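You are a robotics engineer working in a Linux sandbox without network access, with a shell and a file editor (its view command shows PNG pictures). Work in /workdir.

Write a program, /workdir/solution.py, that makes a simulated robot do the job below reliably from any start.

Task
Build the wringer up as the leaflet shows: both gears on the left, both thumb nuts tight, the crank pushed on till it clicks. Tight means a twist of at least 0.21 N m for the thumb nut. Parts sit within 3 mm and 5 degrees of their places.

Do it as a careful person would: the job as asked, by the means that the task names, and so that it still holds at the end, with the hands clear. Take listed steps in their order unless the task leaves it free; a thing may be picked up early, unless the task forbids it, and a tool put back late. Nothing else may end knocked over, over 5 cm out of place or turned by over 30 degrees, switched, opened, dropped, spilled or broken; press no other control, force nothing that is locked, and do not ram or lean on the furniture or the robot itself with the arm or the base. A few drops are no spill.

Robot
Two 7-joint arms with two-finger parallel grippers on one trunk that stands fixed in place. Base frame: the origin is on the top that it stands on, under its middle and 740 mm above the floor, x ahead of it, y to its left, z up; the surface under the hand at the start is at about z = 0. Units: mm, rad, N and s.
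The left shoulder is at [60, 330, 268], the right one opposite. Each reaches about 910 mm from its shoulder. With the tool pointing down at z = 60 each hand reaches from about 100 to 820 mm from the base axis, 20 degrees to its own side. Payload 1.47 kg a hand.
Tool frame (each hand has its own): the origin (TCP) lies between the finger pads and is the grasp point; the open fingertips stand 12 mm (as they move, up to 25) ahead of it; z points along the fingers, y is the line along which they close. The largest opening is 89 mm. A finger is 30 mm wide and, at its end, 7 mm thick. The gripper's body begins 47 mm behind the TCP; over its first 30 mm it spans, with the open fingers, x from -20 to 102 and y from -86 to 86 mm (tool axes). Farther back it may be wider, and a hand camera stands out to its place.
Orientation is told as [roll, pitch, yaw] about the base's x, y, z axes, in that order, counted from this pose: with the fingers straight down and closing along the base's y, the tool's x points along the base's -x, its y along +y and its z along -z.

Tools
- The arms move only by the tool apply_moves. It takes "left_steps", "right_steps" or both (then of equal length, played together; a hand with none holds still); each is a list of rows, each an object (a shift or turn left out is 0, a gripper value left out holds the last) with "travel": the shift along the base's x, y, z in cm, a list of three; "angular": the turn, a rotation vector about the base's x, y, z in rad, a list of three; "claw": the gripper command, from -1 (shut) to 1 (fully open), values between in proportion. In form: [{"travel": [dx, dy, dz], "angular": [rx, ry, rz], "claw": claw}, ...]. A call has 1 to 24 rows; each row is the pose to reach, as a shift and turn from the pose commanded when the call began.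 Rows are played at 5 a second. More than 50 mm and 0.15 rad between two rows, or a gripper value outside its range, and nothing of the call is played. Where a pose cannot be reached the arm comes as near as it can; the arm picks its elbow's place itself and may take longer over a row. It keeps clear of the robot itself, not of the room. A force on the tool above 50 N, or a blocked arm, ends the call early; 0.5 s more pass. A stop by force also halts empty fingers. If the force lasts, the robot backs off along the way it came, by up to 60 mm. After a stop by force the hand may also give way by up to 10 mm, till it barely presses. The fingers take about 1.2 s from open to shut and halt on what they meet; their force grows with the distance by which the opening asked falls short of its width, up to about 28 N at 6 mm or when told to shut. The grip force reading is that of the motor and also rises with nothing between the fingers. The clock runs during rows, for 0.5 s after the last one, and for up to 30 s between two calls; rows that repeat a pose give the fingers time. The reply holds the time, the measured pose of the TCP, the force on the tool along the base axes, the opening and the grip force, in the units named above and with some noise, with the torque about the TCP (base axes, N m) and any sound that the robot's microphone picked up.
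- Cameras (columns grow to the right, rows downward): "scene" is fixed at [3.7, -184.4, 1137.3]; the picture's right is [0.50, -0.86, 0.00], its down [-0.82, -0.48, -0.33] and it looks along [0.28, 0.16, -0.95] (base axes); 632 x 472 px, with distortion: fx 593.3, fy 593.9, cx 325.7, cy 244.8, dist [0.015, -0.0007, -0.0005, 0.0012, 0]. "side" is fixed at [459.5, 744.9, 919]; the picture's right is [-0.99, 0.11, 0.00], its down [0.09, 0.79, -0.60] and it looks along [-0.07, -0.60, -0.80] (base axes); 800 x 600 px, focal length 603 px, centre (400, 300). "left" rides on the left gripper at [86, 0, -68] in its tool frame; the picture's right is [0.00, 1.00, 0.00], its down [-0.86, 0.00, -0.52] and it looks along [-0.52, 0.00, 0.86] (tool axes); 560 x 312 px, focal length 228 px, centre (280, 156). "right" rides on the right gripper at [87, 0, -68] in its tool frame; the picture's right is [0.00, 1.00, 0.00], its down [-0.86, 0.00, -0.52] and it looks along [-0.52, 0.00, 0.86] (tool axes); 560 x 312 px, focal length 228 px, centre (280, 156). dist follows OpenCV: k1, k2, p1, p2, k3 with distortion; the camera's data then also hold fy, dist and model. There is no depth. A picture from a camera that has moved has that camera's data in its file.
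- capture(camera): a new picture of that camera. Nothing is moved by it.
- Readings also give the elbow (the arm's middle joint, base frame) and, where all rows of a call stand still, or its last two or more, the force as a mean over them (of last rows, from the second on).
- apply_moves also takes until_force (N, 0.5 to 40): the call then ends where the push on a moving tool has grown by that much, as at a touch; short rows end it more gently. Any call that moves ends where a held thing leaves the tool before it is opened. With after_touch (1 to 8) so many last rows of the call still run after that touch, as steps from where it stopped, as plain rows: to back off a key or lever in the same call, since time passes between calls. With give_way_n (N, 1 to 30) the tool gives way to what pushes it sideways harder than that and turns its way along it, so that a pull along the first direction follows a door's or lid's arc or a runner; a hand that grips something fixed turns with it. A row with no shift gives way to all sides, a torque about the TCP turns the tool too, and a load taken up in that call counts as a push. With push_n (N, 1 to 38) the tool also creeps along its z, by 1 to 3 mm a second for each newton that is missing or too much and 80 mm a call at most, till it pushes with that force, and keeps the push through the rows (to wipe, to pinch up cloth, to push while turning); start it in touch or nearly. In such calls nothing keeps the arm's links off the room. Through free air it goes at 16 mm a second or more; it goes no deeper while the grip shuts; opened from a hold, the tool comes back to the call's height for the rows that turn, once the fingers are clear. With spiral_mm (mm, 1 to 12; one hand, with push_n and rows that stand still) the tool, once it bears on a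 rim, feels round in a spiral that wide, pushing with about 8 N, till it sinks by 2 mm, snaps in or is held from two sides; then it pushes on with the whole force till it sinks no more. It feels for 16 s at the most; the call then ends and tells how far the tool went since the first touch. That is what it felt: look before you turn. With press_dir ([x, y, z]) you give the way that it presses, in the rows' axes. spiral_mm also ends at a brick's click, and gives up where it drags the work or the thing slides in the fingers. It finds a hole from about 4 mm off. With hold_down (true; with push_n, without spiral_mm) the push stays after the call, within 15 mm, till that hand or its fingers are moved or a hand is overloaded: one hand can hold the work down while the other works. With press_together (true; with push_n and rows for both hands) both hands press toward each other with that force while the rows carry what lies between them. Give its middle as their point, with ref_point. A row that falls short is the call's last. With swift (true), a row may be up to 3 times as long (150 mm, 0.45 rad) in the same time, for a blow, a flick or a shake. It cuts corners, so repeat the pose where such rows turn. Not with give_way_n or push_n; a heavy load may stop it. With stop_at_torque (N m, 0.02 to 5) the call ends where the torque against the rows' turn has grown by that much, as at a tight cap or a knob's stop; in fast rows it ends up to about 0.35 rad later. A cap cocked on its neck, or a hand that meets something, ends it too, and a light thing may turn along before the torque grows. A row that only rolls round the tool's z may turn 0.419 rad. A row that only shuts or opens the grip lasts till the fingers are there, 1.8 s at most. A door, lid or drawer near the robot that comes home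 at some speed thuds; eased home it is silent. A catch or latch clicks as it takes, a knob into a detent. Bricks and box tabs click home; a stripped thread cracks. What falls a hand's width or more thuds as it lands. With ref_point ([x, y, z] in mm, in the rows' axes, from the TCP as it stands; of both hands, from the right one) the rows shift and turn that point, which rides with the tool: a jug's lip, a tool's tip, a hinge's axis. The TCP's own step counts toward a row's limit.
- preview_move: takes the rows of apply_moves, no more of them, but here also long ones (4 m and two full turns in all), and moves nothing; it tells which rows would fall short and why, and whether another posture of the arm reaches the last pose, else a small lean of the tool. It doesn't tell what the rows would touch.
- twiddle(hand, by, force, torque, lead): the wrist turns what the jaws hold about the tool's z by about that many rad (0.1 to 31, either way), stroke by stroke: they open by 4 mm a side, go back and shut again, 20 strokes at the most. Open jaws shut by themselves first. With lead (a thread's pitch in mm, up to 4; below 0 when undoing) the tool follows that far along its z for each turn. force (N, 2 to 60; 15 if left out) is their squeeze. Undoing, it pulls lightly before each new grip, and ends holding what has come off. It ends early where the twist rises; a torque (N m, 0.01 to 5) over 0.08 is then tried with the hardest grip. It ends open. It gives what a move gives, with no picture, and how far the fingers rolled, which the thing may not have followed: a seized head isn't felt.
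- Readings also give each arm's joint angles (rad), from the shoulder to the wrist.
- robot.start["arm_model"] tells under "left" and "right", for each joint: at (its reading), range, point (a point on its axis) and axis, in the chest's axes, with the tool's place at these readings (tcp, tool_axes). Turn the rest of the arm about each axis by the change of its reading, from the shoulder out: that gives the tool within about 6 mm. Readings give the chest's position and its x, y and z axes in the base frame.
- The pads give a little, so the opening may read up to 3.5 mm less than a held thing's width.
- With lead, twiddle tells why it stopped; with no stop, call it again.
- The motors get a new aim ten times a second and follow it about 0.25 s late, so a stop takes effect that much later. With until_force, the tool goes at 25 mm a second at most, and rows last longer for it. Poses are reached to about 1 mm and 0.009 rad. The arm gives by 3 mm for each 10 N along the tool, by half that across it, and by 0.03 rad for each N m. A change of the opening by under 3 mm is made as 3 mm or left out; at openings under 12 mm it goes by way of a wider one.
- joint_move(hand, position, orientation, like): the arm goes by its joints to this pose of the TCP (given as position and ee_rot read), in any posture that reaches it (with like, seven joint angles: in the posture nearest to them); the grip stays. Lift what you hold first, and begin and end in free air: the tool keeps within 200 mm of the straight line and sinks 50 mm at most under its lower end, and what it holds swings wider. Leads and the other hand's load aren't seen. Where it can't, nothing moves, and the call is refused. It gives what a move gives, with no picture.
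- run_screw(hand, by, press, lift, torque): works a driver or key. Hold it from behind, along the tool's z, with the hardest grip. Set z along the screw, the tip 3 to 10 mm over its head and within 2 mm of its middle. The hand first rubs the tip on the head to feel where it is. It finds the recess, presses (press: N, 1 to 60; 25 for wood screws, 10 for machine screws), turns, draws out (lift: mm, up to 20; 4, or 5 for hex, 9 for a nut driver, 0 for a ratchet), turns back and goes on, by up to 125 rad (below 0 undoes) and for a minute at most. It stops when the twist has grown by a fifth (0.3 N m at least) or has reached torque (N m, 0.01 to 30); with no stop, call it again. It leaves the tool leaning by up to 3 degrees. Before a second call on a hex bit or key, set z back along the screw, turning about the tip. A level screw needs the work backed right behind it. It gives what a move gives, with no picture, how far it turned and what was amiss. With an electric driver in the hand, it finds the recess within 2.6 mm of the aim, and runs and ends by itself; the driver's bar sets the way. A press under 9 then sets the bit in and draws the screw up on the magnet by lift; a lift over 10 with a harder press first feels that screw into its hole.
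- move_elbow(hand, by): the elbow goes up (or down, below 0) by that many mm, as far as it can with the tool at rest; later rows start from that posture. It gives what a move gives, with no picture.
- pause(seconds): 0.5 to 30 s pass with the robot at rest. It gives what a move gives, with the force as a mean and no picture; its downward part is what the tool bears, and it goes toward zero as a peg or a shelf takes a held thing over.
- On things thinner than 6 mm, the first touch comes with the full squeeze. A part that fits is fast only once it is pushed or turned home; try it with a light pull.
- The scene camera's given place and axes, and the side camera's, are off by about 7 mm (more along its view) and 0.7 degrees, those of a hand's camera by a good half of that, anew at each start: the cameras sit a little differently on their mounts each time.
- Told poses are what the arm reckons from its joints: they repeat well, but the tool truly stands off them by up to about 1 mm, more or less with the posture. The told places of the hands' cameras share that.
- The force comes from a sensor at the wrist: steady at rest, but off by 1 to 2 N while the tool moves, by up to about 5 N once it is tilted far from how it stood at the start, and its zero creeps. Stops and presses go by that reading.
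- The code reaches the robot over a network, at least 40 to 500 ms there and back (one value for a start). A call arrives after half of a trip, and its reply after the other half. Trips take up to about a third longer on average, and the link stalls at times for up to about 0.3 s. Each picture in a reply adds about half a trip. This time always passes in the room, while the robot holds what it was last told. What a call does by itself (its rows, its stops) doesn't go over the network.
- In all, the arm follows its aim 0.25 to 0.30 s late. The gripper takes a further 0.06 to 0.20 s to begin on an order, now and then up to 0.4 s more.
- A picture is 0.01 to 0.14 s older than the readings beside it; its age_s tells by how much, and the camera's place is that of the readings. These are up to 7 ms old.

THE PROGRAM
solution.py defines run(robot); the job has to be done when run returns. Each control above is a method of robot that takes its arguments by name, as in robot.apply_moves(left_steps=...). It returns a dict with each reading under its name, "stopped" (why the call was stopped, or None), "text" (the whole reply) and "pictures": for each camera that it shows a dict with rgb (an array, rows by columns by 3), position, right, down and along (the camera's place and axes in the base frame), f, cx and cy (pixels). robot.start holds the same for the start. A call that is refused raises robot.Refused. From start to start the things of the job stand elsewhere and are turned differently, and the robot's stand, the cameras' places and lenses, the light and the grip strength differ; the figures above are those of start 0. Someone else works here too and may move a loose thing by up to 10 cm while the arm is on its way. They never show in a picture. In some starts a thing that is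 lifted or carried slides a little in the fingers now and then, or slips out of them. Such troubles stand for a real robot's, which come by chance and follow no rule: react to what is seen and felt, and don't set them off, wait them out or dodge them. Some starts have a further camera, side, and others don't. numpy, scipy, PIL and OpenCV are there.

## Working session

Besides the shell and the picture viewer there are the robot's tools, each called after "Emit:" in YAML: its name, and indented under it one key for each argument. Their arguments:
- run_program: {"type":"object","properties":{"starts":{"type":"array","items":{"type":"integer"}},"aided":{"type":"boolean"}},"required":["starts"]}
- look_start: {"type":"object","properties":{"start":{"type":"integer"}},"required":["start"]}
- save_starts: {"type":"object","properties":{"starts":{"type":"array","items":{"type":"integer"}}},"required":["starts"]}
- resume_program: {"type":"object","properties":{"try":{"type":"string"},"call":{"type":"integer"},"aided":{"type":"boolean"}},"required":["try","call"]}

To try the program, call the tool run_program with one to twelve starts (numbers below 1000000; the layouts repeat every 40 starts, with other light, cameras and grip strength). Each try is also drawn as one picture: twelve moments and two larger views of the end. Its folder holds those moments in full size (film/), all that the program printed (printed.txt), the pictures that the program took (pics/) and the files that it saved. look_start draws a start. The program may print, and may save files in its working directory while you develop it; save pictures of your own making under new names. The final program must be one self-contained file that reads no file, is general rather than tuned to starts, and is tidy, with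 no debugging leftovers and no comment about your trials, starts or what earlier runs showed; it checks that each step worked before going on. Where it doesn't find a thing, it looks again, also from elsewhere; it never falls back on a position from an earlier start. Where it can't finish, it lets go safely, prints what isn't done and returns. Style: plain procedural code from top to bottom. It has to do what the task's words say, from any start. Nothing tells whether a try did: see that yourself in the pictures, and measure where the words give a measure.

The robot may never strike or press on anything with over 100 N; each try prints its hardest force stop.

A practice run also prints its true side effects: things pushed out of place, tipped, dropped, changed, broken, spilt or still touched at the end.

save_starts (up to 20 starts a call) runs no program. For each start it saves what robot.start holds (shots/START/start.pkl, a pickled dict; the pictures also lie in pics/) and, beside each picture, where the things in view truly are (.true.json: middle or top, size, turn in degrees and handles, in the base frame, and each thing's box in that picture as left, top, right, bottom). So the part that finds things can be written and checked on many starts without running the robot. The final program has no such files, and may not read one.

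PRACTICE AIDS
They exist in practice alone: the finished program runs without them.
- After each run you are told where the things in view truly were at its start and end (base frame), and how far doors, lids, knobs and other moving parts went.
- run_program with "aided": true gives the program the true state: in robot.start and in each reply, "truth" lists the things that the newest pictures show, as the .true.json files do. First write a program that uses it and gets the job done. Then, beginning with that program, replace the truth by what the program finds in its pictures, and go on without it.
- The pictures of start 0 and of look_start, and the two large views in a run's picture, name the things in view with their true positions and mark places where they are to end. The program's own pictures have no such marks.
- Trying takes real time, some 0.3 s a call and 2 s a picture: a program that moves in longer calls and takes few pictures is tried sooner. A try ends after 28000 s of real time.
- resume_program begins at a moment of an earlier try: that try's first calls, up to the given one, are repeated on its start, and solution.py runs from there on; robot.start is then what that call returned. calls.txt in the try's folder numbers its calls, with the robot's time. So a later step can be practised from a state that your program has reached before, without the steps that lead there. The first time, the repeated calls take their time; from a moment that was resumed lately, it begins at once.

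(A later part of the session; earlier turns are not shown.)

```bash
cd /workdir && cat src/20_parts.py src/30_arm.py
```

```text
# ---------------------------------------------------------------- the things of the job

HALF_TURNS = [turn(Z, 0), turn(Z, 180)]
ROLLS = [turn(Y, angle) for angle in (0, 12, -12, 22, -22, 35, -35, 48, -48)]
ALL_TURNS = [turn(Z, angle) for angle in range(0, 360, 30)]


def fingertip(width):
    """How far the fingertips stand ahead of the TCP at this opening."""
    return np.sqrt(55 ** 2 - (width / 2 - 9) ** 2) - 30


@functools.cache
def gripper(width, camera=True):
    tip, pad = fingertip(width), width / 2
    swing = np.arcsin((pad - 9) / 55) + 0.42
    pieces = []
    for side in BOTH:
        root, joint = np.array([pad + 11, tip - 45]), np.array([pad + 26, tip - 61])
        knuckle = np.array([35 + 51 * np.sin(swing), -91 + 51 * np.cos(swing)])
        pieces += [box(-15.5, 15.5, side * pad, side * (pad + 7.5), tip - 39, tip, DARK),
                   box(-8.5, 8.5, side * (pad + 4), side * (pad + 13.5), tip - 45, tip - 10, DARK),
                   rod(0, side * root[0], root[1], 6.5, -13, 13, DARK)]
        pieces += [rod(0, side * y, z, 8, -8, 8, DARK)
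                   for y, z in ((root + joint) / 2, joint, (joint + knuckle) / 2, knuckle)]
    pieces += [box(-21, 21, -52, 52, -59, -47, WHITE), box(-27, 27, -54, 54, -107, -53, WHITE),
               box(-38, 38, -50, 50, -165, -89, WHITE), box(-62, -32, -20, 20, -125, -83, DARK)]
    if camera:
        pieces += [box(72, 108, -16, 16, -100, -63, DARK), box(36, 80, -10, 10, -132, -95, DARK)]
    return solid(pieces)


def grasp(tips, closing, approach, width):
    """A way to hold a part: the tool's pose in the part's axes, with the fingertips' middle at tips."""
    closing, approach = unit(closing), unit(approach)
    axes = np.column_stack([np.cross(closing, approach), closing, approach])
    return Record(pose=pose(np.asarray(tips) - approach * fingertip(width), axes), width=width)


def from_above(height, width, raised):
    """Grasps across y with the fingertips at a height: upright, and leaning with the tips raised by so much."""
    return [grasp((0, 0, height + raised * abs(side)), Y, 0.36 * side * X - Z, width) for side in (0, *BOTH)]


def along_y(x, z, width, *offsets):
    """Pinches across x, in the middle of a long part and so far to either side of it."""
    return [((x, y, z), X, width) for y in (0, *offsets, *(-offset for offset in offsets))]


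def channel(height):
    """The four flanges by which a fork or a block rides on the posts."""
    return [box(a * 11, a * 18, b * 8, b * 11.5, 0, height, BRASS) for a, b in PAIRS]


def roller(tint, shaft_end):
    return [rod(1, 0, 0, 18, -95, 95, tint), rod(1, 0, 0, 6, -shaft_end, 125, STEEL),
            rod(1, 0, 0, 18.5, 124, 134, STEEL)]


def kind(name, tint, pieces, grasps=(), count=1, rests=(), twins=HALF_TURNS[:1], turns=360, rack=0,
         pinches=(), ready=-Z):
    """A kind of thing, in the axes that it has in the wringer.

    grasps are those that can fit it; rests are the directions that can point down when it lies,
    from the usual one on, and ready is the one that it is fitted from; twins are the turns that leave it as it is; turns is
    the range in degrees over which it looks different; rack is the height of its rack; pinches are
    the middle, the direction and the width of each pair of faces that the pads can hold.
    """
    return Record(name=name, tint=tint, shape=solid(pieces), grasps=list(grasps), count=count,
                  rests=[unit(down) for down in rests or [-Z]], twins=twins, turns=turns, rack=rack,
                  pinches=list(pinches), ready=ready)


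FRAME = kind("frame", GREEN, [box(-62, 62, -126, 126, 0, 10, GREEN)] + [
    piece for s in BOTH for piece in (
        box(-27, 27, s * 103, s * 117, 9, 76, GREEN), box(-25, 25, s * 91.5, s * 95.5, 9, 15, GREEN),
        box(s * 43.5, s * 47.5, -60, 60, 9, 15, GREEN), rod(2, 20, s * 110, 4, 159, 182, STEEL),
        rod(2, -20, s * 110, 4, 159, 173, STEEL))] + [
    piece for a, s in PAIRS for piece in (
        box(a * 13, a * 27, s * 103, s * 117, 75, 160, GREEN), box(a * 26, a * 76, s * 103, s * 117, 74, 88, GREEN),
        rod(2, a * 58, s * 110, 3, 87, 100, STEEL))])
LEAFLET = kind("leaflet", WHITE, [box(0, 3, -210, 210, 0, 299, WHITE)], rests=[(0.47, 0, -0.883)])
LEAFLET_STAND = solid([box(-4, 170, -213, 213, -4, 303, WHITE)])
CRADLE = solid([box(-27, 27, s * 52, s * 68, -30, 0, DARK) for s in BOTH] + [box(-37, 37, -70, 70, -30, -25, DARK)])
RACK = solid([box(-36, 36, s * 58, s * 76, -12, -0.5, DARK) for s in BOTH] + [box(-36, 36, -70, 70, -12, -8, DARK)])

PAN = kind("drip pan", WHITE,
           [box(-41, 41, -89, 89, 0, 2.5, WHITE)] + [box(s * 39, s * 42, -90, 90, 0, 20, WHITE) for s in BOTH]
           + [box(-42, 42, s * 87, s * 90, 0, 20, WHITE) for s in BOTH],
           [grasp((40.5, -12 * s, 7.5), s * X, -Z, 3) for s in BOTH], twins=HALF_TURNS, turns=180,
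           pinches=[pinch for s in BOTH for pinch in (*along_y(s * 40.5, 13, 3, 55), ((0, s * 88.5, 13), Y, 3))])
FORK = kind("bearing fork", BRASS,
            [box(-12, 12, -11.5, 11.5, 0, 6, BRASS)] + [box(s * 7, s * 12, -11.5, 11.5, 0, 50, BRASS) for s in BOTH]
            + channel(50), from_above(39.5, 23, 1), count=2, rests=[-Z, X, Y, Z], twins=HALF_TURNS,
            turns=180, pinches=[((0, 0, 25), Y, 23), ((0, 0, 25), X, 36), ((0, 0, 25), Z, 50)])
ROLLER_GRASPS = [grasp((0, -10 * s, -8), s * X, -Z, 36) for s in BOTH]
DRIVEN = kind("driven roller", ORANGE, roller(ORANGE, 143), ROLLER_GRASPS, twins=ROLLS, rack=12,
              pinches=along_y(0, 0, 36, 55))
TOP = kind("top roller", CREAM, roller(CREAM, 126), ROLLER_GRASPS, twins=ROLLS, rack=12,
           pinches=along_y(0, 0, 36, 55))
BLOCK = kind("pressure block", BRASS,
             [box(-12, 12, -11.5, 11.5, 0, 12, BRASS), rod(2, 0, 0, 4, 11, 22, STEEL)] + channel(12),
             from_above(6, 23, 1.5), count=2, rests=[-Z, X, Y, (0, 4, 3), (5, 0, 7)], twins=HALF_TURNS, turns=180,
             pinches=[((0, 0, 7), Y, 23), ((0, 0, 7), X, 36)])
SPRING = kind("pressure spring", BLUE, [rod(2, 0, 0, 7.9, 1.8, 16.2, BLUE), rod(2, 0, 0, 6.2, 0, 18, BLUE)],
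              from_above(10.5, 16.5, 0), count=2, rests=[-Z, X], twins=ALL_TURNS, turns=0,
              pinches=[((0, 0, 9), Y, 16.5), ((0, 0, 9), Z, 18)])
BAR = kind("top bar", RED,
           [box(-28, 28, -122, 122, 0, 10, RED)] + [rod(2, a * 20, s * 110, 5, -0.12, 10.12, HOLE) for a, s in PAIRS],
           [grasp((0, 0, 0), s * X, -Z, 56) for s in BOTH], turns=180, rack=12,
           pinches=along_y(0, 5, 56, 50, 95))
NUT = kind("thumb nut", BRASS, [rod(2, 0, 0, 13.7, 0, 13, BRASS), rod(2, 0, 0, 4, -0.12, 13.12, HOLE)],
           [grasp((0, 0, 3), Y, -Z, 27)], count=2, rests=[-Z, X], twins=ALL_TURNS, turns=0,
           pinches=[((0, 0, 6.5), Y, 27), ((0, 0, 6.5), Z, 13)])
BOARD = kind("feed board", TAN,
             [box(-21, 21, -122, 122, 0, 8, TAN)] + [rod(2, 0, s * 110, 4, -0.12, 8.12, HOLE) for s in BOTH],
             [grasp((0, y, 2 - y / 30), s * X, -y / 150 * Y - Z, 42) for s in BOTH for y in (0, 30)],
             count=2, rests=[-Z, (1, 0, -1.8), (-1, 0, -1.8)], turns=180, rack=12, pinches=along_y(0, 4, 42, 50, 100))
CRANK = kind("crank", RED,
             [rod(1, 0, 0, 12, -20.5, 0, RED), rod(1, 0, 0, 9.3, -23, -19.5, RED),
              box(-7.3, 7.3, -18.8, -5.8, -69, 0, RED), rod(1, 0, -69, 11.5, -19.5, -2, RED),
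              rod(1, 0, -69, 9.3, -45, -19, DARK), rod(1, 0, -69, 11.2, -67, -44, DARK),
              rod(1, 0, -69, 7, -69.5, -66, DARK)],
             [grasp((0, -1 - 15.5 * np.sin(lean) - 3, -4 * np.sin(lean)), X, (0, np.cos(lean), -np.sin(lean)), 24)
              for lean in (0.2, 0.35, 0.5)],
             rests=[X, -X, Y], ready=Y, pinches=[((0, -55, -69), Z, 23), ((0, -11, 0), X, 24)])
FAMILIES = [BOARD], [BAR], [DRIVEN], [TOP], [PAN], [CRANK], [FORK, BLOCK, NUT], [SPRING]
KINDS = sum(FAMILIES, [])


def step(name, kind, seat, clear, entry, way=Z, release=None, push=10, aside=0, short=2.5):
    """A step of the leaflet, in the frame's axes.

    The part is let go at release, which is its seat unless told. It comes there along the way, first
    stopping so many mm off to be clear of the frame, and again just before its entry. It is in when it is
    less than short from its release. Where it could settle to either side, it is then moved aside along x.
    """
    return Record(name=name, kind=kind, seat=seat, release=seat if release is None else release, way=way,
                  stops=(clear, (clear + entry) / 2, entry, entry / 2, 0), push=push, aside=aside, short=short)


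SIDES = (("left", 110), ("right", -110))
BOARD_LEAN = 24.5
STEPS = [
    step("drip pan", PAN, shift(0, 0, 10), 205, 12),
    *(step(f"{side} bearing fork", FORK, shift(0, y, 76), 135, 90) for side, y in SIDES),
    step("driven roller", DRIVEN, shift(0, 0, 88), 135, 52, aside=-0.7),
    step("top roller", TOP, shift(0, 0, 124), 100, 16, aside=1.2),
    *(step(f"{side} pressure block", BLOCK, shift(0, y, 130), 73, 28, release=shift(0, y, 138), push=0, aside=-2)
      for side, y in SIDES),
    *(step(f"{side} spring", SPRING, shift(-1, y, 142), 70, 22, push=4) for side, y in SIDES),
    step("top bar", BAR, shift(0, 0, 160), 52, 28),
    *(step(f"{side} thumb nut", NUT, shift(20, y, 170), 32, 6, release=shift(20, y, 182), push=5, short=-0.2)
      for side, y in SIDES),
    *(step(f"{side} feed board", BOARD, shift(s * 58, 0, 88), 65, 10, turn(Y, s * BOARD_LEAN)[:3, 2],
           shift(s * 58, 0, 100) @ turn(Y, s * BOARD_LEAN) @ shift(z=-3), 0)
      for side, s in (("near", -1), ("far", 1))),
    step("crank", CRANK, shift(0, -126.5, 88), 60, 16, -Y, shift(0, -134, 88))]
# ---------------------------------------------------------------- the arms and the room that they need

# Link, place from the shoulder with all joints at zero, and radius; the left arm is the mirror image.
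ARM_BALLS = np.array([
    (0, 0, 0, -290, 68), (0, 0, 0, -230, 47), (0, 0, 0, -190, 47), (0, 0, 0, -150, 47), (1, 0, 0, -100, 47),
    (1, 0, 5, -50, 51), (1, 0, 10, 0, 56), (2, 0, 68, 0, 57), (2, 0, 66, 55, 56), (2, 0, 55, 110, 55),
    (2, 0, 15, 155, 50), (2, 0, 0, 190, 48), (3, 5, 0, 225, 48), (3, 45, 10, 280, 55), (4, 52, -50, 293, 48),
    (4, 35, -52, 345, 46), (4, 0, -45, 395, 45), (4, -25, -5, 430, 47), (4, -25, 0, 465, 43),
    (5, -25, -20, 510, 32), (5, -25, -48, 550, 27), (5, -25, -48, 590, 28), (5, -25, -35, 635, 42),
    (6, -25, 20, 635, 45), (6, -65, 0, 632, 43), (6, -101, 0, 635, 45), (6, -101, 0, 675, 43),
    (6, -101, 0, 710, 41)])
ARM_LINKS = ARM_BALLS[:, 0]
MAST = solid([rod(2, 0, 0, 60, 0, 160, DARK), box(-90, 35, -45, 45, 150, 260, DARK)]
             + [rod(2, -25 - 0.25 * (z - 204), 0, 35, z - 40, z + 40, DARK) for z in range(280, 720, 80)]
             + [box(-250, 120, -260, 260, 760, 1200, DARK)])
CLUTTER = Record(shape=solid([box(-200, 1200, -1500, 1500, -50, 45, DARK)]), pose=np.eye(4))
PARKED = np.array([1.3, -0.15, -1.9, 1.5, 0, 1.9, 0.7])
TRANSIT_GAP = 20
ARM_GAP = 25
COLUMN_GAP = 12
CARRY_STEP = 70
WRIST_ROLL = 2.3


def model_arm(start, hand):
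    model, chest = start["arm_model"][hand], np.array(start["chest position"])
    axes, points = unit(model["axis"]), np.array(model["point"]) + chest
    twists = np.zeros((7, 4, 4))
    twists[:, :3, :3] = [np.cross(np.eye(3), axis) for axis in axes]
    twists[:, :3, 3] = np.cross(points, axes)
    arm = Record(axes=axes, points=points, twists=twists, at=np.array(model["at"]), shoulder=points[1],
                 limits=np.array(model["range"]).T, tool=pose(model["tcp"] + chest, squared_up(model["tool_axes"])))
    arm.limits[:, 4] = -WRIST_ROLL, WRIST_ROLL
    places = ARM_BALLS[:, 1:4] * [1, -np.sign(arm.shoulder[1]), 1] + arm.shoulder
    upright = link_poses(arm, np.zeros((1, 7)))[0]
    arm.balls = np.array([[*carry(invert(upright[link]), place), 1] for link, place in zip(ARM_LINKS, places)])
    return arm


def link_poses(arm, joints):
    angles = (joints - arm.at)[:, :, None, None]
    steps = np.eye(4) + np.sin(angles) * arm.twists + (1 - np.cos(angles)) * (arm.twists @ arm.twists)
    links = np.tile(np.eye(4), (len(joints), 8, 1, 1))
    for index in range(7):
        links[:, index + 1] = links[:, index] @ steps[:, index]
    return links


def tool_poses(arm, joints):
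    return link_poses(arm, joints)[:, 7] @ arm.tool


def jacobians(arm, joints):
    links = link_poses(arm, joints)
    tools = links[:, 7] @ arm.tool
    axes = (links[:, :7, :3, :3] @ arm.axes[:, :, None])[..., 0]
    points = (links[:, :7, :3, :3] @ arm.points[:, :, None])[..., 0] + links[:, :7, :3, 3]
    return tools, np.concatenate([np.cross(axes, tools[:, None, :3, 3] - points) / 300, axes], 2)


def solve(arm, target, joints, rounds, wrap=False):
    """Moves each row of joints the shortest way to the tool pose; also tells which got there in good shape."""
    for _ in range(rounds):
        tools, columns = jacobians(arm, joints)
        error = np.hstack([(target[:3, 3] - tools[:, :3, 3]) / 300,
                           Rotation.from_matrix(target[:3, :3] @ tools[:, :3, :3].transpose(0, 2, 1)).as_rotvec()])
        square = columns.transpose(0, 2, 1) @ columns
        there = np.abs(error).max(1) < 1e-3
        if there.all():
            break
        step = (columns @ np.linalg.solve(square + 1e-3 * np.eye(6), error[..., None]))[..., 0]
        joints = joints + step * np.minimum(1, 0.5 / np.maximum(np.abs(step).max(1, keepdims=True), 1e-9))
        if wrap:
            joints[:, ::2] = (joints[:, ::2] + np.pi) % (2 * np.pi) - np.pi
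            joints[:, 1::2] = np.clip(joints[:, 1::2], *arm.limits[:, 1::2])
    inside = ((joints > arm.limits[0] + 0.07) & (joints < arm.limits[1] - 0.07)).all(1)
    return joints, there & inside & (np.linalg.eigvalsh(square)[:, 0] > 0.1 ** 2)


def joints_of(hand):
    return np.array(world.reading[hand + "_joint angles"])


def tool_of(hand):
    angles = Rotation.from_euler("xyz", world.reading[hand + "_ee_rot"])
    return pose(world.reading[hand + "_position"], angles.as_matrix() @ FINGERS_DOWN)


def opening_of(hand):
    return float(np.clip(world.reading[hand + "_gripper_width"], 0, WIDE_OPEN))


def hand_balls(width, load=None):
    """The balls of a gripper and of the part in it, in tool axes."""
    rows = balls(gripper(round(width)))
    if load is None:
        return rows
    held = balls(load.shape)
    return np.vstack([rows, np.column_stack([carry(load.grip, held[:, :3]), held[:, 3]])])


def placed_balls(hand, joints, rows):
    """The centres of an arm's balls, followed by those of its hand, for each row of joints; and their radii."""
    arm = world.arms[hand]
    links = link_poses(arm, joints)
    tools = links[:, 7] @ arm.tool
    own = (links[:, ARM_LINKS] @ arm.balls[:, :, None])[..., :3, 0]
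    carried = rows[:, :3] @ tools[:, :3, :3].transpose(0, 2, 1) + tools[:, None, :3, 3]
    return np.concatenate([own, carried], 1), np.concatenate([ARM_BALLS[:, 4], rows[:, 3]])


def obstacles(*without):
    lying = [part for part in world.parts if part.sure and part.hand is None]
    return world.fixtures + [part for part in lying if all(part is not other for other in without)]


def room(points, radii, things, gap=0.0):
    """How far each ball stays from the table and, beyond the gap, from the things."""
    flat, size = points.reshape(-1, 3), np.broadcast_to(radii, points.shape[:-1]).reshape(-1)
    free, size = flat[:, 2] - size, size + gap
    for thing in things:
        local = carry(invert(thing.pose), flat)
        near = np.maximum(thing.shape.low - local, local - thing.shape.high).max(1) - size < 20
        if near.any():
            free[near] = np.minimum(free[near], distance(thing.shape, local[near]) - size[near])
    return free.reshape(points.shape[:-1])


def between(points, radii, others, other_radii):
    """The least gap between two sets of balls, for each row."""
    square = ((points ** 2).sum(-1)[..., None] + (others ** 2).sum(-1)[..., None, :]
              - 2 * points @ others.swapaxes(-1, -2))
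    return (np.sqrt(np.maximum(square, 0)) - radii[:, None] - other_radii).min((-1, -2))


def hand_margins(rows):
    """The fingers may come very near to things; the rest of the hand keeps a little more."""
    return np.where((rows[:, 2] > -55) & (rows[:, 3] < 10), 0.4, 3.5)


def hand_fits(tools, rows, things, gap):
    points = np.array([carry(tool, rows[:, :3]) for tool in tools])
    return room(points, rows[:, 3] + hand_margins(rows), things, gap).min() >= 0


def claimed(hand, joints, rows):
    """The balls that the other arm has to stay out of; it may come nearest to the fixed base."""
    rows = coarse(rows)
    points, radii = placed_balls(hand, joints, rows)
    gaps = np.concatenate([np.minimum(4 + 10 * ARM_LINKS, ARM_GAP), np.full(len(rows), ARM_GAP - 6)])
    return points.reshape(-1, 3), np.tile(radii + gaps, len(joints))


def other_arm(hand):
    other = OTHER[hand]
    return claimed(other, joints_of(other)[None], hand_balls(opening_of(other), world.load[other]))


def own_gap(points, radii):
    """How far the links of an arm stay from each other, for each row of placed balls."""
    links = np.pad(ARM_LINKS, (0, len(radii) - len(ARM_LINKS)), constant_values=7)
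    pairs = (links >= 5, links <= 2), (links == 4, links <= 1), (links == 7, (links == 3) | (links == 4))
    return np.min([between(points[:, far], radii[far], points[:, near], radii[near]) for far, near in pairs], 0)


def from_columns(points):
    """The level distance of points from the nearest of the arms' bases and the mast."""
    axes = [(0, 0)] + [arm.shoulder[:2] for arm in world.arms.values()]
    return np.linalg.norm(points[..., None, :2] - axes, axis=-1).min(-1)


def column_gap(tools, rows):
    """For each pose, how much farther a hand stays from the bases and the mast than the robot itself demands."""
    tools = np.asarray(tools)
    points = rows[:, :3] @ tools[:, :3, :3].transpose(0, 2, 1) + tools[:, None, :3, 3]
    aside = from_columns(points) - np.interp(points[..., 2], (100, 130), (63, 52))
    beyond = points[..., 2] - np.clip(points[..., 2], 36, 300)
    return (np.hypot(np.maximum(aside, 0), beyond) - rows[:, 3]).min(1) - 7


def slack(hand, joints, rows, things, gap, company=None):
    """How much room is left beyond what is needed, for each row of joints."""
    points, radii = placed_balls(hand, joints, rows)
    margins = np.concatenate([np.full(len(ARM_LINKS), 14), hand_margins(rows)])
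    moving = slice(np.count_nonzero(ARM_LINKS < 2), None)
    return np.min([room(points[:, moving], (radii + margins)[moving], things, gap).min(1),
                   own_gap(points, radii) - 6 - gap / 2,
                   column_gap(tool_poses(world.arms[hand], joints), rows) + 2 - gap,
                   between(points, radii, *(company or world.parking[OTHER[hand]].balls)) - gap / 4], 0)


def posture(hand, path, rows, things, gap, company=None, spare=0.0):
    """The most comfortable joints that take the tool along the poses of path, or None.

    spare is the turn in rad that the last joint has to have left to either side.
    """
    arm = world.arms[hand]
    wrist = path[-1][:3, 3] - 247 * path[-1][:3, 2] - arm.shoulder
    off_columns = column_gap(path, rows).min()
    if np.linalg.norm(wrist) > 725 or off_columns < gap - 2 or not hand_fits(path, rows, things, gap):
        return None
    heading = np.arctan2(wrist[1], wrist[0]) * arm.axes[0, 2]
    seeds = np.array([(heading - 0.5 * swivel, -0.2, swivel, 1.9, roll, bend, spin)
                      for swivel in (0, 0.5, -0.5, 1.3, -1.3) for spin in (-2.1, 0, 2.1)
                      for roll, bend in ((0, 1.5), (1.6, 1.2), (-1.6, 1.2), (0, -0.8))])
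    joints, good = solve(arm, path[-1], seeds, 25, wrap=True)
    track = [joints[good & (np.abs(joints[:, 6]) < arm.limits[1, 6] - spare)]]
    for target in path[-2::-1]:
        if len(track[0]):
            joints, good = solve(arm, target, track[0], 8)
            good &= np.abs(joints - track[0]).max(1) < 0.9
            track = [step[good] for step in [joints] + track]
    track = np.stack(track, 1)
    cost = max(COLUMN_GAP - off_columns, 0)
    for miss in world.misses:
        if miss.hand == hand and (np.abs(miss.path[-1] - path[-1]) < [0.2, 0.2, 0.2, 12]).all():
            track, cost = track[np.abs(track[:, 0] - miss.track[0]).max(1) > 0.25], cost + 4
    cost += (np.abs(track[:, -1]) @ [0.1, 0, 0.6, 0, 0.4, 0, 0.1]
             + 3 * np.maximum(0.35 - np.minimum(track - arm.limits[0], arm.limits[1] - track).min(1), 0).sum(1))
    cost += 0.15 * np.maximum(25 - own_gap(*placed_balls(hand, track[:, -1], rows)), 0) + 2 * (track[:, -1, 3] > 2.75)
    for index in np.argsort(cost)[:20]:
        if slack(hand, track[index], rows, things, gap, company).min() >= 0:
            return Record(hand=hand, path=path, track=track[index], cost=cost[index], rows=rows)
    return None


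def stride(changes):
    return np.linalg.norm(changes * [1, 1, 1, 1, 0.7, 0.7, 0.4], axis=-1)


def steady(tools, leash):
    """Which poses keep a load about upright and within a leash of the way between the first two."""
    places, tilts = tools[:, :3, 3], np.arccos(np.clip(-tools[:, 2, 2], -1, 1))
    offsets = (places - places[0])[:, :2]
    along = np.clip(offsets @ offsets[1] / (offsets[1] @ offsets[1] + 1), 0, 1)
    astray = np.linalg.norm(offsets - along[:, None] * offsets[1], axis=1)
    return (tilts < tilts[:2].max() + 0.4) & (np.maximum(astray, places[:, 2] - places[:2, 2].max()) < leash)


def detours(arm, start, goal):
    """Postures that hold the tool beside the frame, turned as on the way from one posture to another."""
    found = []
    for share, (x, y) in itertools.product((0.25, 0.75), itertools.product((-135, 0, 135), (-175, 0, 175))):
        joints = (start + share * (goal - start))[None]
        tool = tool_poses(arm, joints)[0]
        tool[:3, 3] = carry(world.frame.pose, np.array([x, y, max(tool[2, 3], 140)]))
        joints, good = solve(arm, tool, joints, 15)
        found += list(joints[good])
    return np.reshape(found, (-1, 7))


def carries(arm, nodes):
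    """For joint moves between each two postures: how far the tool goes, and how far of that over hazards."""
    joints = nodes[:, None] + np.linspace(0, 1, 9)[:, None, None, None] * (nodes - nodes[:, None])
    places = np.array([tool_poses(arm, stage.reshape(-1, 7))[:, :3, 3] for stage in joints])
    below = ((places[1:] + places[:-1]) / 2 - map_cells(0)[0, 0]) / MAP_CELL
    steps = np.linalg.norm(np.diff(places, axis=0), axis=2)
    return np.sum([steps, steps * sample(world.hazards, below[..., 1::-1])], 1).reshape(2, len(nodes), -1)


def route(hand, goal, longest, leash):
    """Postures from here to the goal with clear, straight joint moves between them; none if there is no way.

    longest limits the stride of the first move. A load is carried in short moves, and round the hazards.
    """
    arm, start = world.arms[hand], joints_of(hand)
    rows, company = hand_balls(opening_of(hand), world.load[hand]), other_arm(hand)
    things = obstacles() + world.unknown + [CLUTTER]
    nodes = [start, goal, *world.trail[hand]]
    for end, height in itertools.product((start, goal), (70, 180, 300)):
        nodes.append(solve(arm, shift(z=height) @ tool_poses(arm, end[None])[0], end[None], 10)[0][0])
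    shares = world.dice.uniform(-0.1, 1.1, (300, 7))
    scatter = world.dice.normal(size=(300, 7)) * np.linspace(0.1, 0.9, 300)[:, None]
    nodes = np.clip(np.vstack([nodes, start + shares * (goal - start) + scatter]),
                    arm.limits[0] + 0.03, arm.limits[1] - 0.03)
    if world.load[hand]:
        nodes = np.insert(nodes[steady(tool_poses(arm, nodes), leash)], 2, detours(arm, start, goal), 0)
    free = np.concatenate([slack(hand, nodes[first:first + 30], rows, things, TRANSIT_GAP, company)
                           for first in range(0, len(nodes), 30)])
    keep = np.flatnonzero((free >= 0) | (np.arange(len(nodes)) < 2))[:70]
    nodes, free = nodes[keep], np.minimum(free[keep], 0)
    carried, risked = carries(arm, nodes) if world.load[hand] else np.zeros((2, len(nodes), len(nodes)))
    lengths = stride(nodes[:, None] - nodes) + 0.5 + carried / 500 + risked / 35
    lengths[0, stride(nodes - start) > longest] = np.inf

    @functools.cache
    def clear(first, second):
        sweep = np.abs(nodes[second] - nodes[first]) @ [600, 600, 500, 500, 300, 300, 130]
        share = np.linspace(0, 1, int(sweep / 25) + 3)
        joints = nodes[first] + share[:, None] * (nodes[second] - nodes[first])
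        places = tool_poses(arm, joints)[:, :3, 3]
        if (np.linalg.norm(places - places[0] - share[:, None] * (places[-1] - places[0]), axis=1).max() > 170
                or places[:, 2].min() < min(places[0, 2], places[-1, 2]) - 35):
            return False
        covered = np.linalg.norm(places[:, None] - places[[0, -1]], axis=2)
        allowed = np.minimum((free[[first, second]] - 2 + 0.15 * covered).min(1), 0)
        return all((slack(hand, joints[part::4], rows, things, TRANSIT_GAP, company) >= allowed[part::4]).all()
                   for part in range(min(4, len(joints))))

    for _ in range(500):
        before = shortest_path(lengths, indices=0, return_predecessors=True)[1]
        if before[1] < 0:
            break
        chain = [1]
        while chain[0]:
            chain.insert(0, before[chain[0]])
        closed = next((leg for leg in itertools.pairwise(chain) if not clear(*sorted(leg))), None)
        if closed is None:
            return np.vstack([np.linspace(*nodes[[first, second]], int(carried[first, second] / CARRY_STEP) + 2)[1:]
                              for first, second in itertools.pairwise(chain)])
        lengths[closed] = lengths[closed[::-1]] = np.inf
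    return []
```

```bash
cd /workdir && cat src/35_move.py src/40_see.py
```

```text
# ---------------------------------------------------------------- moving

def act(control, **arguments):
    """Calls a control of the robot, and notices when a carried part is gone."""
    try:
        world.reading = getattr(world.robot, control)(**arguments)
    except world.robot.Refused as reason:
        raise Refusal(str(reason)) from reason
    world.sounds += "".join(line for line in world.reading["text"].split("\n") if line.startswith("heard"))
    if control in ("joint_move", "twiddle") or world.reading["stopped"]:
        world.commanded = {hand: tool_of(hand) for hand in HANDS}
    for hand, part in world.load.items():
        gone = "left the tool" in (world.reading["stopped"] or "") and opening_of(hand) < 2
        if part is not None and (gone or opening_of(hand) < part.width - 6):
            let_go(part, sure=False)
            raise Setback(f"the {part.kind.name} left the {hand} hand")
    return world.reading


def let_go(part, sure):
    """Enters in the map that a part is no longer held."""
    world.load[part.hand] = None
    part.pose, part.hand, part.sure = tool_of(part.hand) @ part.grip, None, sure


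def glide(hand, target, step=25.0, guard=None, **options):
    """Moves the tool in a straight line; tells whether it arrived without a stop."""
    if guard:
        options["until_force"] = guard
    while True:
        start = world.commanded[hand]
        travel, spin = difference(start, target)
        count = int(max(np.linalg.norm(travel) / step, np.linalg.norm(spin) / 0.08)) + 1
        shares = np.arange(1, min(count, 24) + 1) / count
        rows = [{"travel": (travel * share / 10).tolist(), "angular": (spin * share).tolist()} for share in shares]
        expected = blend(start, target, shares[-1])
        stopped = act("apply_moves", **{hand + "_steps": rows}, **options)["stopped"]
        arrived = not stopped and apart(tool_of(hand), expected) < 6
        world.commanded[hand] = blend(expected, tool_of(hand), 0.3 if arrived else 1)
        if not arrived or count <= 24:
            return arrived


def set_opening(hand, width):
    claw = float(np.clip(2 * width / WIDE_OPEN - 1, -1, 1))
    act("apply_moves", **{hand + "_steps": [{"claw": claw}] * 2})


def travel(plan, attempts):
    """Brings a hand by its joints to the start of a planned track; tells whether it got there."""
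    hand, longest, refusals = plan.hand, np.inf, 0
    for attempt in range(attempts):
        if np.abs(joints_of(hand) - plan.track[0]).max() < 0.02:
            return True
        if refusals > 1 and plan is not world.parking[hand]:
            break
        stops = route(hand, plan.track[0], longest, 110 + 40 * attempt)
        for joints in stops:
            tool, start = tool_poses(world.arms[hand], joints[None])[0], joints_of(hand)
            angles = Rotation.from_matrix(tool[:3, :3] @ FINGERS_DOWN).as_euler("xyz")
            try:
                reply = act("joint_move", hand=hand, position=tool[:3, 3].tolist(), orientation=angles.tolist(),
                            like=joints.tolist())
            except Refusal:
                longest = max(0.6 * stride(joints - start), 0.45)
                refusals += np.allclose(joints, plan.track[0])
                break
            world.trail[hand], longest = world.trail[hand][-5:] + [start], np.inf
            if reply["stopped"]:
                raise Setback(f"the {hand} arm was stopped on its way: {reply['stopped']}")
            if np.allclose(joints, plan.track[0]):
                return True
    return False


def go(plan):
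    """Brings a hand to the start of a planned track, with the other arm out of the way."""
    hand, other = plan.hand, OTHER[plan.hand]
    if between(*placed_balls(hand, plan.track, plan.rows), *other_arm(hand)).min() < 0:
        park(other)
    if travel(plan, 3):
        return
    if not world.way_out[other]:
        park(other)
    if not travel(plan, 7):
        world.misses.append(plan)
        raise Setback(f"no clear way for the {hand} arm")


def park(hand):
    """Parks an arm; where it is hemmed in, the other one gives way, and then it draws straight back."""
    for attempts, retreat in ((3, 0), (5, 0), (5, 40), (7, 40)):
        if retreat:
            glide(hand, pose(retreat * unit(Z - tool_of(hand)[:3, 2])) @ world.commanded[hand], 8, guard=6)
        if travel(world.parking[hand], attempts):
            return
        if not world.way_out[OTHER[hand]]:
            travel(world.parking[OTHER[hand]], attempts)
    raise Setback(f"no clear way for the {hand} arm")


def plan_parking(hand):
    track, rows = PARKED[None], hand_balls(WIDE_OPEN)
    return Record(hand=hand, path=tool_poses(world.arms[hand], track), track=track, rows=rows,
                  balls=claimed(hand, track, rows))


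def camera_pose(target, reach, heading, dip, roll=0):
    """A camera that looks at the target from a distance, along a heading and so many degrees downward."""
    level = pose(rotation=np.column_stack([-Y, -Z, X]))
    return pose(target) @ turn(Z, heading) @ turn(Y, dip) @ level @ turn(Z, roll) @ shift(z=-reach)


def aim(hand, camera, company=None):
    """A plan that puts a hand's camera at this pose, or None."""
    tool = camera @ invert(world.lenses[hand] @ world.mounts[hand])
    return posture(hand, [tool], hand_balls(WIDE_OPEN), obstacles() + world.unknown + [CLUTTER], TRANSIT_GAP, company)


def aims(hand, target, stances, company=None):
    """The plans that look at a target from all round, for pairs of distance and dip."""
    cameras = [camera_pose(target, reach, heading, dip, roll)
               for (reach, dip), heading, roll in itertools.product(stances, range(0, 360, 45), (0, 180))]
    return list(filter(None, (aim(hand, camera, company) for camera in cameras)))


def effort(plan):
    return plan.cost + 0.15 * np.abs(plan.track[0] - joints_of(plan.hand)).max()


def go_to_any(plans):
    """Opens the hand at the first of these plans that can be reached; gives that hand in a list, or none."""
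    for plan in plans[:4]:
        with contextlib.suppress(Setback):
            go(plan)
            if opening_of(plan.hand) < WIDE_OPEN - 4:
                set_opening(plan.hand, WIDE_OPEN)
            return [plan.hand]
    return []


def view_from(plans):
    return snap(*go_to_any(plans))


def wake_up(robot):
    start = robot.start
    world.robot, world.reading, world.dice = robot, start, np.random.default_rng(0)
    world.arms = {hand: model_arm(start, hand) for hand in HANDS}
    world.mounts, world.load = {hand: np.eye(4) for hand in HANDS}, dict.fromkeys(HANDS)
    world.lenses = {hand: invert(tool_of(hand)) @ told_camera(start["pictures"][hand]) for hand in HANDS}
    world.optics = {hand: {"focal": picture["f"], "centre": np.array([picture["cx"], picture["cy"]]) - 0.5,
                           "size": np.array(picture["rgb"].shape[1::-1])}
                    for hand, picture in start["pictures"].items()}
    world.parts, world.racks, world.unknown, world.fixtures = [], [], [], [Record(shape=MAST, pose=np.eye(4))]
    world.way_out, world.trail, world.misses, world.sounds = dict.fromkeys(HANDS), dict.fromkeys(HANDS, []), [], ""
    world.commanded = {hand: tool_of(hand) for hand in HANDS}
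    world.parking = {hand: plan_parking(hand) for hand in HANDS}


# ---------------------------------------------------------------- pictures

# Hue and its leeway in degrees, and the saturation from which a colour counts, against the table's grey.
COLOURS = {GREEN: (135, 36, 0.22), BRASS: (36, 16, 0.36), BLUE: (222, 24, 0.34), RED: (5, 11, 0.45),
           ORANGE: (19, 8, 0.5), TAN: (31, 9, 0.36), CREAM: (44, 22, 0.12)}
KINDRED = {BRASS, TAN, CREAM, ORANGE}, {WHITE, CREAM}, {RED, ORANGE}, {BLUE}
OPPONENTS = np.array([[0.25, 0.25, 0.25], [1.2, -1.2, 0], [0.5, 0.5, -1]], np.float32).T


def told_camera(picture):
    return pose(picture["position"], squared_up([picture["right"], picture["down"], picture["along"]]))


def outlook(hand, *moves):
    """Where a hand's camera is and what of the robot stands before it, now or after moves of hands to joints."""
    stance = {side: joints_of(side) for side in HANDS}
    tools, widths = {side: tool_of(side) for side in HANDS}, {side: opening_of(side) for side in HANDS}
    for side, joints in moves:
        stance[side], tools[side] = joints, tool_poses(world.arms[side], joints[None])[0]
        widths[side] = widths[side] if world.load[side] else WIDE_OPEN
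    arms = [placed_balls(side, stance[side][None], np.zeros((0, 4))) for side in HANDS]
    return Record(hand=hand, tool=tools[hand], camera=tools[hand] @ world.lenses[hand] @ world.mounts[hand],
                  **world.optics[hand],
                  screens=[Record(shape=gripper(round(widths[side]), side != hand), pose=tools[side])
                           for side in HANDS],
                  balls=np.vstack([np.column_stack([points[0], radii]) for points, radii in arms]))


def make_view(hand, picture):
    """The outlook with its picture, whose colours are set against the table's grey."""
    rgb = cv2.GaussianBlur(picture["rgb"].astype(np.float32), (0, 0), 0.7) + 2
    level = rgb.mean(2)
    grey = (np.abs(np.log(rgb / level[..., None])).max(2) < 0.16) & (level > 60) & (rgb.max(2) < 245)
    if grey.sum() > 500:
        rgb = rgb / np.median(rgb[grey & (level >= np.median(level[grey]))], 0)
    else:
        rgb = rgb / np.percentile(level, 80)
    view = outlook(hand)
    view.told = told_camera(picture)
    view.camera = view.told @ world.mounts[hand]
    view.hsv, view.opponent, view.likeness = cv2.cvtColor(np.float32(rgb), cv2.COLOR_RGB2HSV), rgb @ OPPONENTS, {}
    view.glare = np.clip(level / 25 - 7.9, 0, 1) * np.clip(view.hsv[..., 2] * 8 - 9, 0, 1)
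    return view


def snap(*hands):
    act("pause", seconds=0.5)
    return [make_view(hand, world.robot.capture(camera=hand)["pictures"][hand]) for hand in hands]


def likeness(view, tint):
    """From 0 to 1, how well each pixel suits a tint."""
    if tint not in view.likeness:
        hue, saturation, value = view.hsv.transpose(2, 0, 1)
        if tint in COLOURS:
            wanted, leeway, least = COLOURS[tint]
            off = ((hue - wanted + 180) % 360 - 180) / leeway
            suits = np.exp(-off ** 4) * np.clip(saturation / least * 1.4 - 0.8, 0, 1) * np.clip(value * 14 - 0.8, 0, 1)
        else:
            suits = np.clip(value * 5 - 0.8, 0, 1)
        if tint in (BRASS, RED, TAN, CREAM):
            suits = np.maximum(suits, view.glare)
        if tint in (STEEL, CREAM, WHITE):
            suits = suits * np.clip(5 - saturation * 10, 0, 1)
        view.likeness[tint] = (np.clip(2 - value * 3, 0, 1) if tint == DARK else suits).astype(np.float32)
    return view.likeness[tint]


def project(view, points):
    local = carry(invert(view.camera), points)
    depth = np.maximum(local[..., 2], 1e-3)
    return local[..., :2] / depth[..., None] * view.focal + view.centre, depth


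def on_level(view, pixels, height):
    """Where the rays through these pixels come down to a height."""
    rays = np.column_stack([(pixels - view.centre) / view.focal, np.ones(len(pixels))]) @ view.camera[:3, :3].T
    eye = view.camera[:3, 3]
    return eye + rays * ((eye[2] - height) / np.maximum(-rays[:, 2], 1e-3))[:, None]


def sample(image, pixels):
    return map_coordinates(image, [pixels[..., 1], pixels[..., 0]], order=1, mode="nearest")


def warp(image, pixels, border=cv2.BORDER_CONSTANT):
    return cv2.remap(np.float32(image), np.float32(pixels), None, cv2.INTER_LINEAR, borderMode=border)


def in_sight(view, points, things, rim=4):
    """Which points lie in the picture with neither the robot nor one of the things before them."""
    pixels, depth = project(view, points)
    seen = (depth > 25) & (pixels > rim).all(1) & (pixels < view.size - 1 - rim).all(1)
    eye = view.camera[:3, 3]
    for grow, group in ((0.8, view.screens), (-0.2, things)):
        for thing in group:
            back = invert(thing.pose)
            seen[seen] = ~blocked(thing.shape, carry(back, eye), carry(back, points[seen]), grow)
    rays, centres = points[seen] - eye, view.balls[:, :3] - eye
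    length = np.linalg.norm(rays, axis=1, keepdims=True)
    along = np.clip(rays @ centres.T / length, 0, length)
    seen[seen] = ((centres ** 2).sum(1) - along * (2 * rays @ centres.T / length - along)
                  > (view.balls[:, 3] + 4) ** 2).all(1)
    return seen


# ---------------------------------------------------------------- fitting solids to edges

def visible_edges(view, thing, others, spacing=2.5):
    """Points along the edges of a thing that the view shows, with their normals in the picture."""
    shape, eye = thing.shape, carry(invert(thing.pose), view.camera[:3, 3])
    rows = np.vstack([creases(shape), limbs(shape, eye)])
    pixel = np.linalg.norm(rows[:, :3] - eye, axis=1) / view.focal
    rows = rows[np.diff(np.floor(np.cumsum(np.minimum(EDGE_STEP / pixel / spacing, 1))), prepend=0) > 0]
    rows = rows[in_sight(view, carry(thing.pose, rows[:, :3]), [thing, *others])]
    rays = rows[:, :3] - eye
    across = np.cross(unit(rays), rows[:, 3:6])
    weight = np.linalg.norm(across, axis=1)
    across = unit(across * np.sign((across * rows[:, 6:9]).sum(1, keepdims=True)))
    pixel = np.linalg.norm(rays, axis=1, keepdims=True) / view.focal
    contour, near_contour = (~blocked(shape, eye, eye + 3 * (rays + across * step), 0) for step in (0.3, 3 * pixel))
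    use = (contour | ~near_contour) & (weight > 0.25)
    points = carry(thing.pose, rows[use, :3])
    pixels, depth = project(view, points)
    along = unit(project(view, points + 0.1 * rows[use, 3:6] @ thing.pose[:3, :3].T)[0] - pixels)
    normal = along[:, ::-1] * [1, -1]
    outward = project(view, points + 0.1 * across[use] @ thing.pose[:3, :3].T)[0] - pixels
    normal *= np.sign((normal * outward).sum(1, keepdims=True))
    slope = np.column_stack([normal * view.focal, -(normal * (pixels - view.centre)).sum(1)]) / depth[:, None]
    return Record(points=points, pixels=pixels, normal=normal, slope=slope @ view.camera[:3, :3].T,
                  tint=rows[use, 9].astype(int), contour=contour[use],
                  weight=weight[use] * np.where(contour[use], 1, 0.5) * np.clip(EDGE_STEP / pixel[use, 0] / 2, 1, 2))


def edge_profiles(view, edges, reach):
    """For steps along each normal: where exactly an edge peaks there, and how much it looks like the thing's."""
    steps = np.arange(-reach - 2, reach + 2.1, 0.5)
    pixels = edges.pixels[:, None] + steps[:, None] * edges.normal[:, None]
    colour = np.stack([sample(view.opponent[..., channel], pixels) for channel in range(3)], 2)
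    suits = np.zeros(pixels.shape[:2])
    for tint in set(edges.tint):
        suits[edges.tint == tint] = sample(likeness(view, tint), pixels[edges.tint == tint])
    change = np.linalg.norm(colour[:, 4:-2] - colour[:, 2:-4], axis=2)
    before, here, after = change[:, :-2], change[:, 1:-1], change[:, 2:]
    inner, outer = suits[:, :-8], suits[:, 8:]
    lone = (edges.contour & (edges.tint != WHITE) & (edges.tint != STEEL))[:, None]
    strength = here / np.clip(colour[:, 4:-4, 0] + 0.3, 0.5, 1)
    strength = np.clip(strength / 0.08 - 0.2, 0, 1) * (0.7 + 0.3 * np.minimum(strength / 0.25, 1))
    merit = (here >= before) & (here > after)
    merit = merit * strength * np.minimum(1.3 * inner, 1) * (1 - 0.6 * outer * lone)
    return steps[4:-4] + 0.25 * (before - after) / np.minimum(before - 2 * here + after, -1e-6), merit


def twist_rows(edges, pivot):
    """How far each edge point moves in the picture for a shift and a turn in the pivot's axes."""
    axes = pivot[:3, :3]
    return np.hstack([edges.slope @ axes, np.cross(edges.points - pivot[:3, 3], edges.slope) @ axes])


def leeway(mm, degrees):
    return np.concatenate([np.broadcast_to(mm, 3), np.radians(np.broadcast_to(degrees, 3))])


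def fit(views, thing, spread, reaches, pivot=None, anchors=(), others=(), view_spread=(0.05, 0.01),
        mount_spread=(0.01, 0.005)):
    """Moves a thing, the hands and their cameras, each within its spread, till the edges suit the pictures.

    spread holds in the pivot's axes. The anchors stand still and lend their edges; the others only hide.
    A thing in a hand goes with that hand's view. Gives the thing's pose, the share of its outline that
    the pictures bear out, its uncertainty and the corrections of the cameras' mounts.
    """
    pivot = pose(middle(thing)) if pivot is None else pivot
    spreads = np.concatenate([spread] + [leeway(*mount_spread)] * 2 + [leeway(*view_spread)] * len(views))
    change = np.zeros((len(spreads) // 6, 6))
    links = [[(3 + index, view.tool), (1 + HANDS.index(view.hand), view.camera)] for index, view in enumerate(views)]
    own_links = [link[0] for link, view in zip(links, views) if view.hand == getattr(thing, "hand", None)][-1:]
    own_links.append((0, pivot))

    def moved(start, chain):
        for block, about in chain[::-1]:
            start = nudge(about, change[block]) @ invert(about) @ start
        return start

    for reach in reaches:
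        now = Record(shape=thing.shape, pose=moved(thing.pose, own_links))
        rows, found, merit, weight, outline = [], [], [], [], []
        for view, chain in zip(views, links):
            view = Record(**{**vars(view), "camera": moved(view.camera, chain)})
            for subject in (now, *anchors):
                edges = visible_edges(view, subject, [one for one in (now, *anchors, *others) if one is not subject],
                                      2.5 if subject is now else 5)
                block_rows = np.zeros((len(edges.points), *change.shape))
                for sign, (block, about) in [(-1, link) for link in chain] + [(1, link) for link in own_links]:
                    if sign < 0 or subject is now:
                        block_rows[:, block] += sign * twist_rows(edges, about)
                places, merits = edge_profiles(view, edges, reach)
                rows.append(block_rows.reshape(-1, len(spreads)))
                found.append(places)
                merit.append(merits)
                weight.append(edges.weight * np.where(edges.tint == STEEL, 0.4, 1))
                outline.append(edges.contour * np.where(edges.tint == thing.shape.tint[0], 1, 0.5) * (subject is now))
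        rows, found, merit, weight, outline = map(np.concatenate, (rows, found, merit, weight, outline))
        step, every = np.zeros(len(spreads)), np.arange(len(rows))
        for width in reach * np.array([0.6, 0.5, 0.4, 0.3]):
            scores = merit * np.exp(-0.5 * ((found - (rows @ step)[:, None]) / width) ** 2)
            best = scores.argmax(1)
            weighted = rows.T * (weight * scores[every, best] / max(width, 0.8) ** 2)
            information = weighted @ rows + np.diag(spreads ** -2.0)
            step = np.linalg.solve(information, weighted @ found[every, best] - change.ravel() / spreads ** 2)
        change += step.reshape(-1, 6)
    borne = (merit * (np.abs(found - (rows @ step)[:, None]) < 1.2)).max(1, initial=0)
    return Record(pose=moved(thing.pose, own_links), support=np.minimum(borne / 0.5, 1) @ outline / (outline.sum() + 2),
                  seen=outline.sum(), doubt=np.sqrt(np.diag(np.linalg.inv(information))[:6]),
                  mounts={hand: nudge(np.eye(4), change[1 + index]) for index, hand in enumerate(HANDS)})


# ---------------------------------------------------------------- finding things

def rested(kind, down, height=0):
    """The pose of a kind that lies with this direction down, its middle over the origin."""
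    axis = np.cross(down, -Z)
    tilt = turn(unit(axis) if axis.any() else Y, np.degrees(np.arccos(np.clip(down @ -Z, -1, 1))))
    points = carry(tilt, hulls(kind.shape).reshape(-1, 3))
    centre = carry(tilt, (kind.shape.low + kind.shape.high) / 2)
    return shift(-centre[0], -centre[1], height - points[:, 2].min()) @ tilt


def shows_alike(view, points, tint):
    """Which rays to these points first meet a known thing that could be taken for a tint."""
    alike = np.zeros(len(points), bool)
    for thing in sorted([part for part in world.parts if part.sure] + [world.leaflet], key=lambda one: middle(one)[2]):
        back = invert(thing.pose)
        hit = blocked(thing.shape, carry(back, view.camera[:3, 3]), carry(back, points), 1.5)
        alike[hit] = thing is world.leaflet or any({tint, thing.shape.tint[0]} <= group for group in KINDRED)
    return alike


def open_ground(view, things, level=0, tint=None, within=950):
    """The pixels that show a level with nothing known before it, nor anything like a tint behind it."""
    columns, lines = np.meshgrid(*(np.arange(1.5, size, 4) for size in view.size))
    pixels = np.column_stack([columns.ravel(), lines.ravel()])
    points = on_level(view, pixels, level + 11)
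    free = in_sight(view, points, things, 0) & (np.linalg.norm(points - view.camera[:3, 3], axis=1) < within)
    if level:
        free[free] = ~shows_alike(view, on_level(view, pixels[free], 0), tint)
    return cv2.resize(free.reshape(lines.shape).astype(np.float32), tuple(view.size)) > 0.99


def brightness(view, tint):
    """A picture in which things of a tint stand out as bright."""
    if tint in (WHITE, CREAM):
        pale = np.log(view.hsv[..., 2] + 0.15) * 2.5 + likeness(view, CREAM) * 0.3
        return pale - 2 * (1 - likeness(view, WHITE))
    return likeness(view, tint)


def outline_match(view, kind, free, place, lies, slide):
    """Slides each way to lie over the level around a place; gives for each the best score and its pose.

    The score is the share of the outline that lies on a step up to the kind's colour.
    """
    eye, size = view.camera[:3, 3], np.linalg.norm(kind.shape.high - kind.shape.low)
    cell = max(project(view, place)[1] / view.focal * 0.8, size / 90)
    pieces = hulls(kind.shape)[kind.shape.tint == kind.tint]
    outlines = []
    for lie in lies:
        rays = carry(shift(*place[:2]) @ lie, pieces) - eye
        outlines.append((eye + rays * (place[2] - eye[2]) / np.minimum(rays[..., 2:], -20) - place)[..., :2] / cell)
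    half, margin = int(min(np.abs(outlines).max(), 120)) + 2, int(slide / cell) + 1
    grid = np.arange(-half - margin, half + margin + 1) * cell
    pixels = project(view, place + np.stack([*np.meshgrid(grid, grid), np.zeros((len(grid),) * 2)], 2))[0]
    flat, known = warp(brightness(view, kind.tint), pixels, cv2.BORDER_REPLICATE), warp(free, pixels)
    down, right = np.gradient(cv2.GaussianBlur(flat, (0, 0), 0.8))
    scale = known / np.maximum(np.hypot(down, right), 0.14)
    flux = -np.gradient(down * scale, axis=0) - np.gradient(right * scale, axis=1)
    filled = (np.clip(flat, 0, 1) - 0.5) * known - 0.5 if kind.tint in COLOURS and kind.tint != CREAM else 0 * flat
    results = []
    for lie, outline in zip(lies, outlines):
        stencil = np.zeros((2 * half + 1,) * 2, np.uint8)
        for piece in outline:
            cv2.fillConvexPoly(stencil, cv2.convexHull(np.round((piece + half) * 16).astype(np.int32)), 1, shift=4)
        stencil = cv2.GaussianBlur(stencil.astype(np.float32), (0, 0), 0.6)
        length = np.hypot(*np.gradient(stencil)).sum() + 1
        scores = cv2.matchTemplate(flux / length + filled / (stencil.sum() + 1), stencil, cv2.TM_CCORR)
        line, column = np.unravel_index(scores.argmax(), scores.shape)
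        results.append((float(scores.max()), shift(*place[:2] + (np.array([column, line]) - margin) * cell) @ lie))
    return results


def detect(view, kind, free, near, lie, angles, slide):
    """The best score and pose of a thing of this kind that lies so near a place."""
    found = shift(*near[:2]) @ lie
    for turns, reach in ((angles, slide), ((-6, -3, 0, 3, 6) if len(angles) > 1 else (0,), 8)):
        place = middle(Record(shape=kind.shape, pose=found))
        lies = [turn(Z, angle) @ shift(*-place[:2]) @ found for angle in turns]
        score, found = max(outline_match(view, kind, free, place, lies, reach), key=lambda one: one[0])
    return score, found


def search_upright(views, kind, xs, ys):
    """Tries a large thing at each place of a grid, facing the robot, and fits it where its edges step most."""
    rows = creases(kind.shape)
    rows = rows[rows[:, 9] == kind.tint]
    rows = rows[::len(rows) // 90]
    pairs = np.stack([rows[:, :3] - 7 * rows[:, 6:9], rows[:, :3] + 7 * rows[:, 6:9]])
    grid = np.array([(x, y, 0) for x in xs for y in ys], np.float32)
    images = [np.pad(np.where(open_ground(view, [], within=1e9), brightness(view, kind.tint), np.nan), 1,
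                     constant_values=np.nan) for view in views]
    best = -np.inf, None
    for angle in range(-12, 13, 3):
        lie, total = turn(Z, angle) @ rested(kind, kind.rests[0]), 0
        for view, image in zip(views, images):
            pixels = project(view, carry(lie, pairs)[:, :, None] + grid)[0]
            pixels = np.clip(pixels + 1.5, 0, view.size + 1).astype(int)
            inner, outer = image[pixels[..., 1], pixels[..., 0]]
            total = total + np.nansum(np.clip(inner - outer, -0.5, 0.5), 0)
        best = max(best, (total.max(), pose(grid[total.argmax()]) @ lie), key=lambda one: one[0])
    return fit(views, Record(shape=kind.shape, pose=best[1]), leeway((10, 10, 1), (0.2, 0.2, 3)), (6, 4, 3, 2),
               mount_spread=(2, 0.3))


def plan_look(target, reach, span, aside_of):
    """Plans for a steep, clear view of the ground within span of the target, well aside of some views."""
    ground = target + span * np.array([X, Y, -X, -Y, 0 * X])
    plans = []
    for farther, dip in ((1, 80), (1, 62), (1.3, 80), (1, 48), (1.3, 60), (1.6, 72), (1.5, 42)):
        for plan in aims("left", target, [(reach * farther, dip)]) + aims("right", target, [(reach * farther, dip)]):
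            view = outlook(plan.hand, (plan.hand, plan.track[0]))
            view.screens = [view.screens[HANDS.index(plan.hand)]]
            if all(unit(target - other.camera[:3, 3]) @ view.camera[:3, 2] < 0.86 for other in aside_of):
                plan.hidden = 1 - in_sight(view, ground, tall_things()).mean()
                plan.cost += 4 * plan.hidden + farther - dip / 40
                plans.append(plan)
        if any(plan.hidden == 0 for plan in plans):
            break
    return sorted(plans, key=effort)
```

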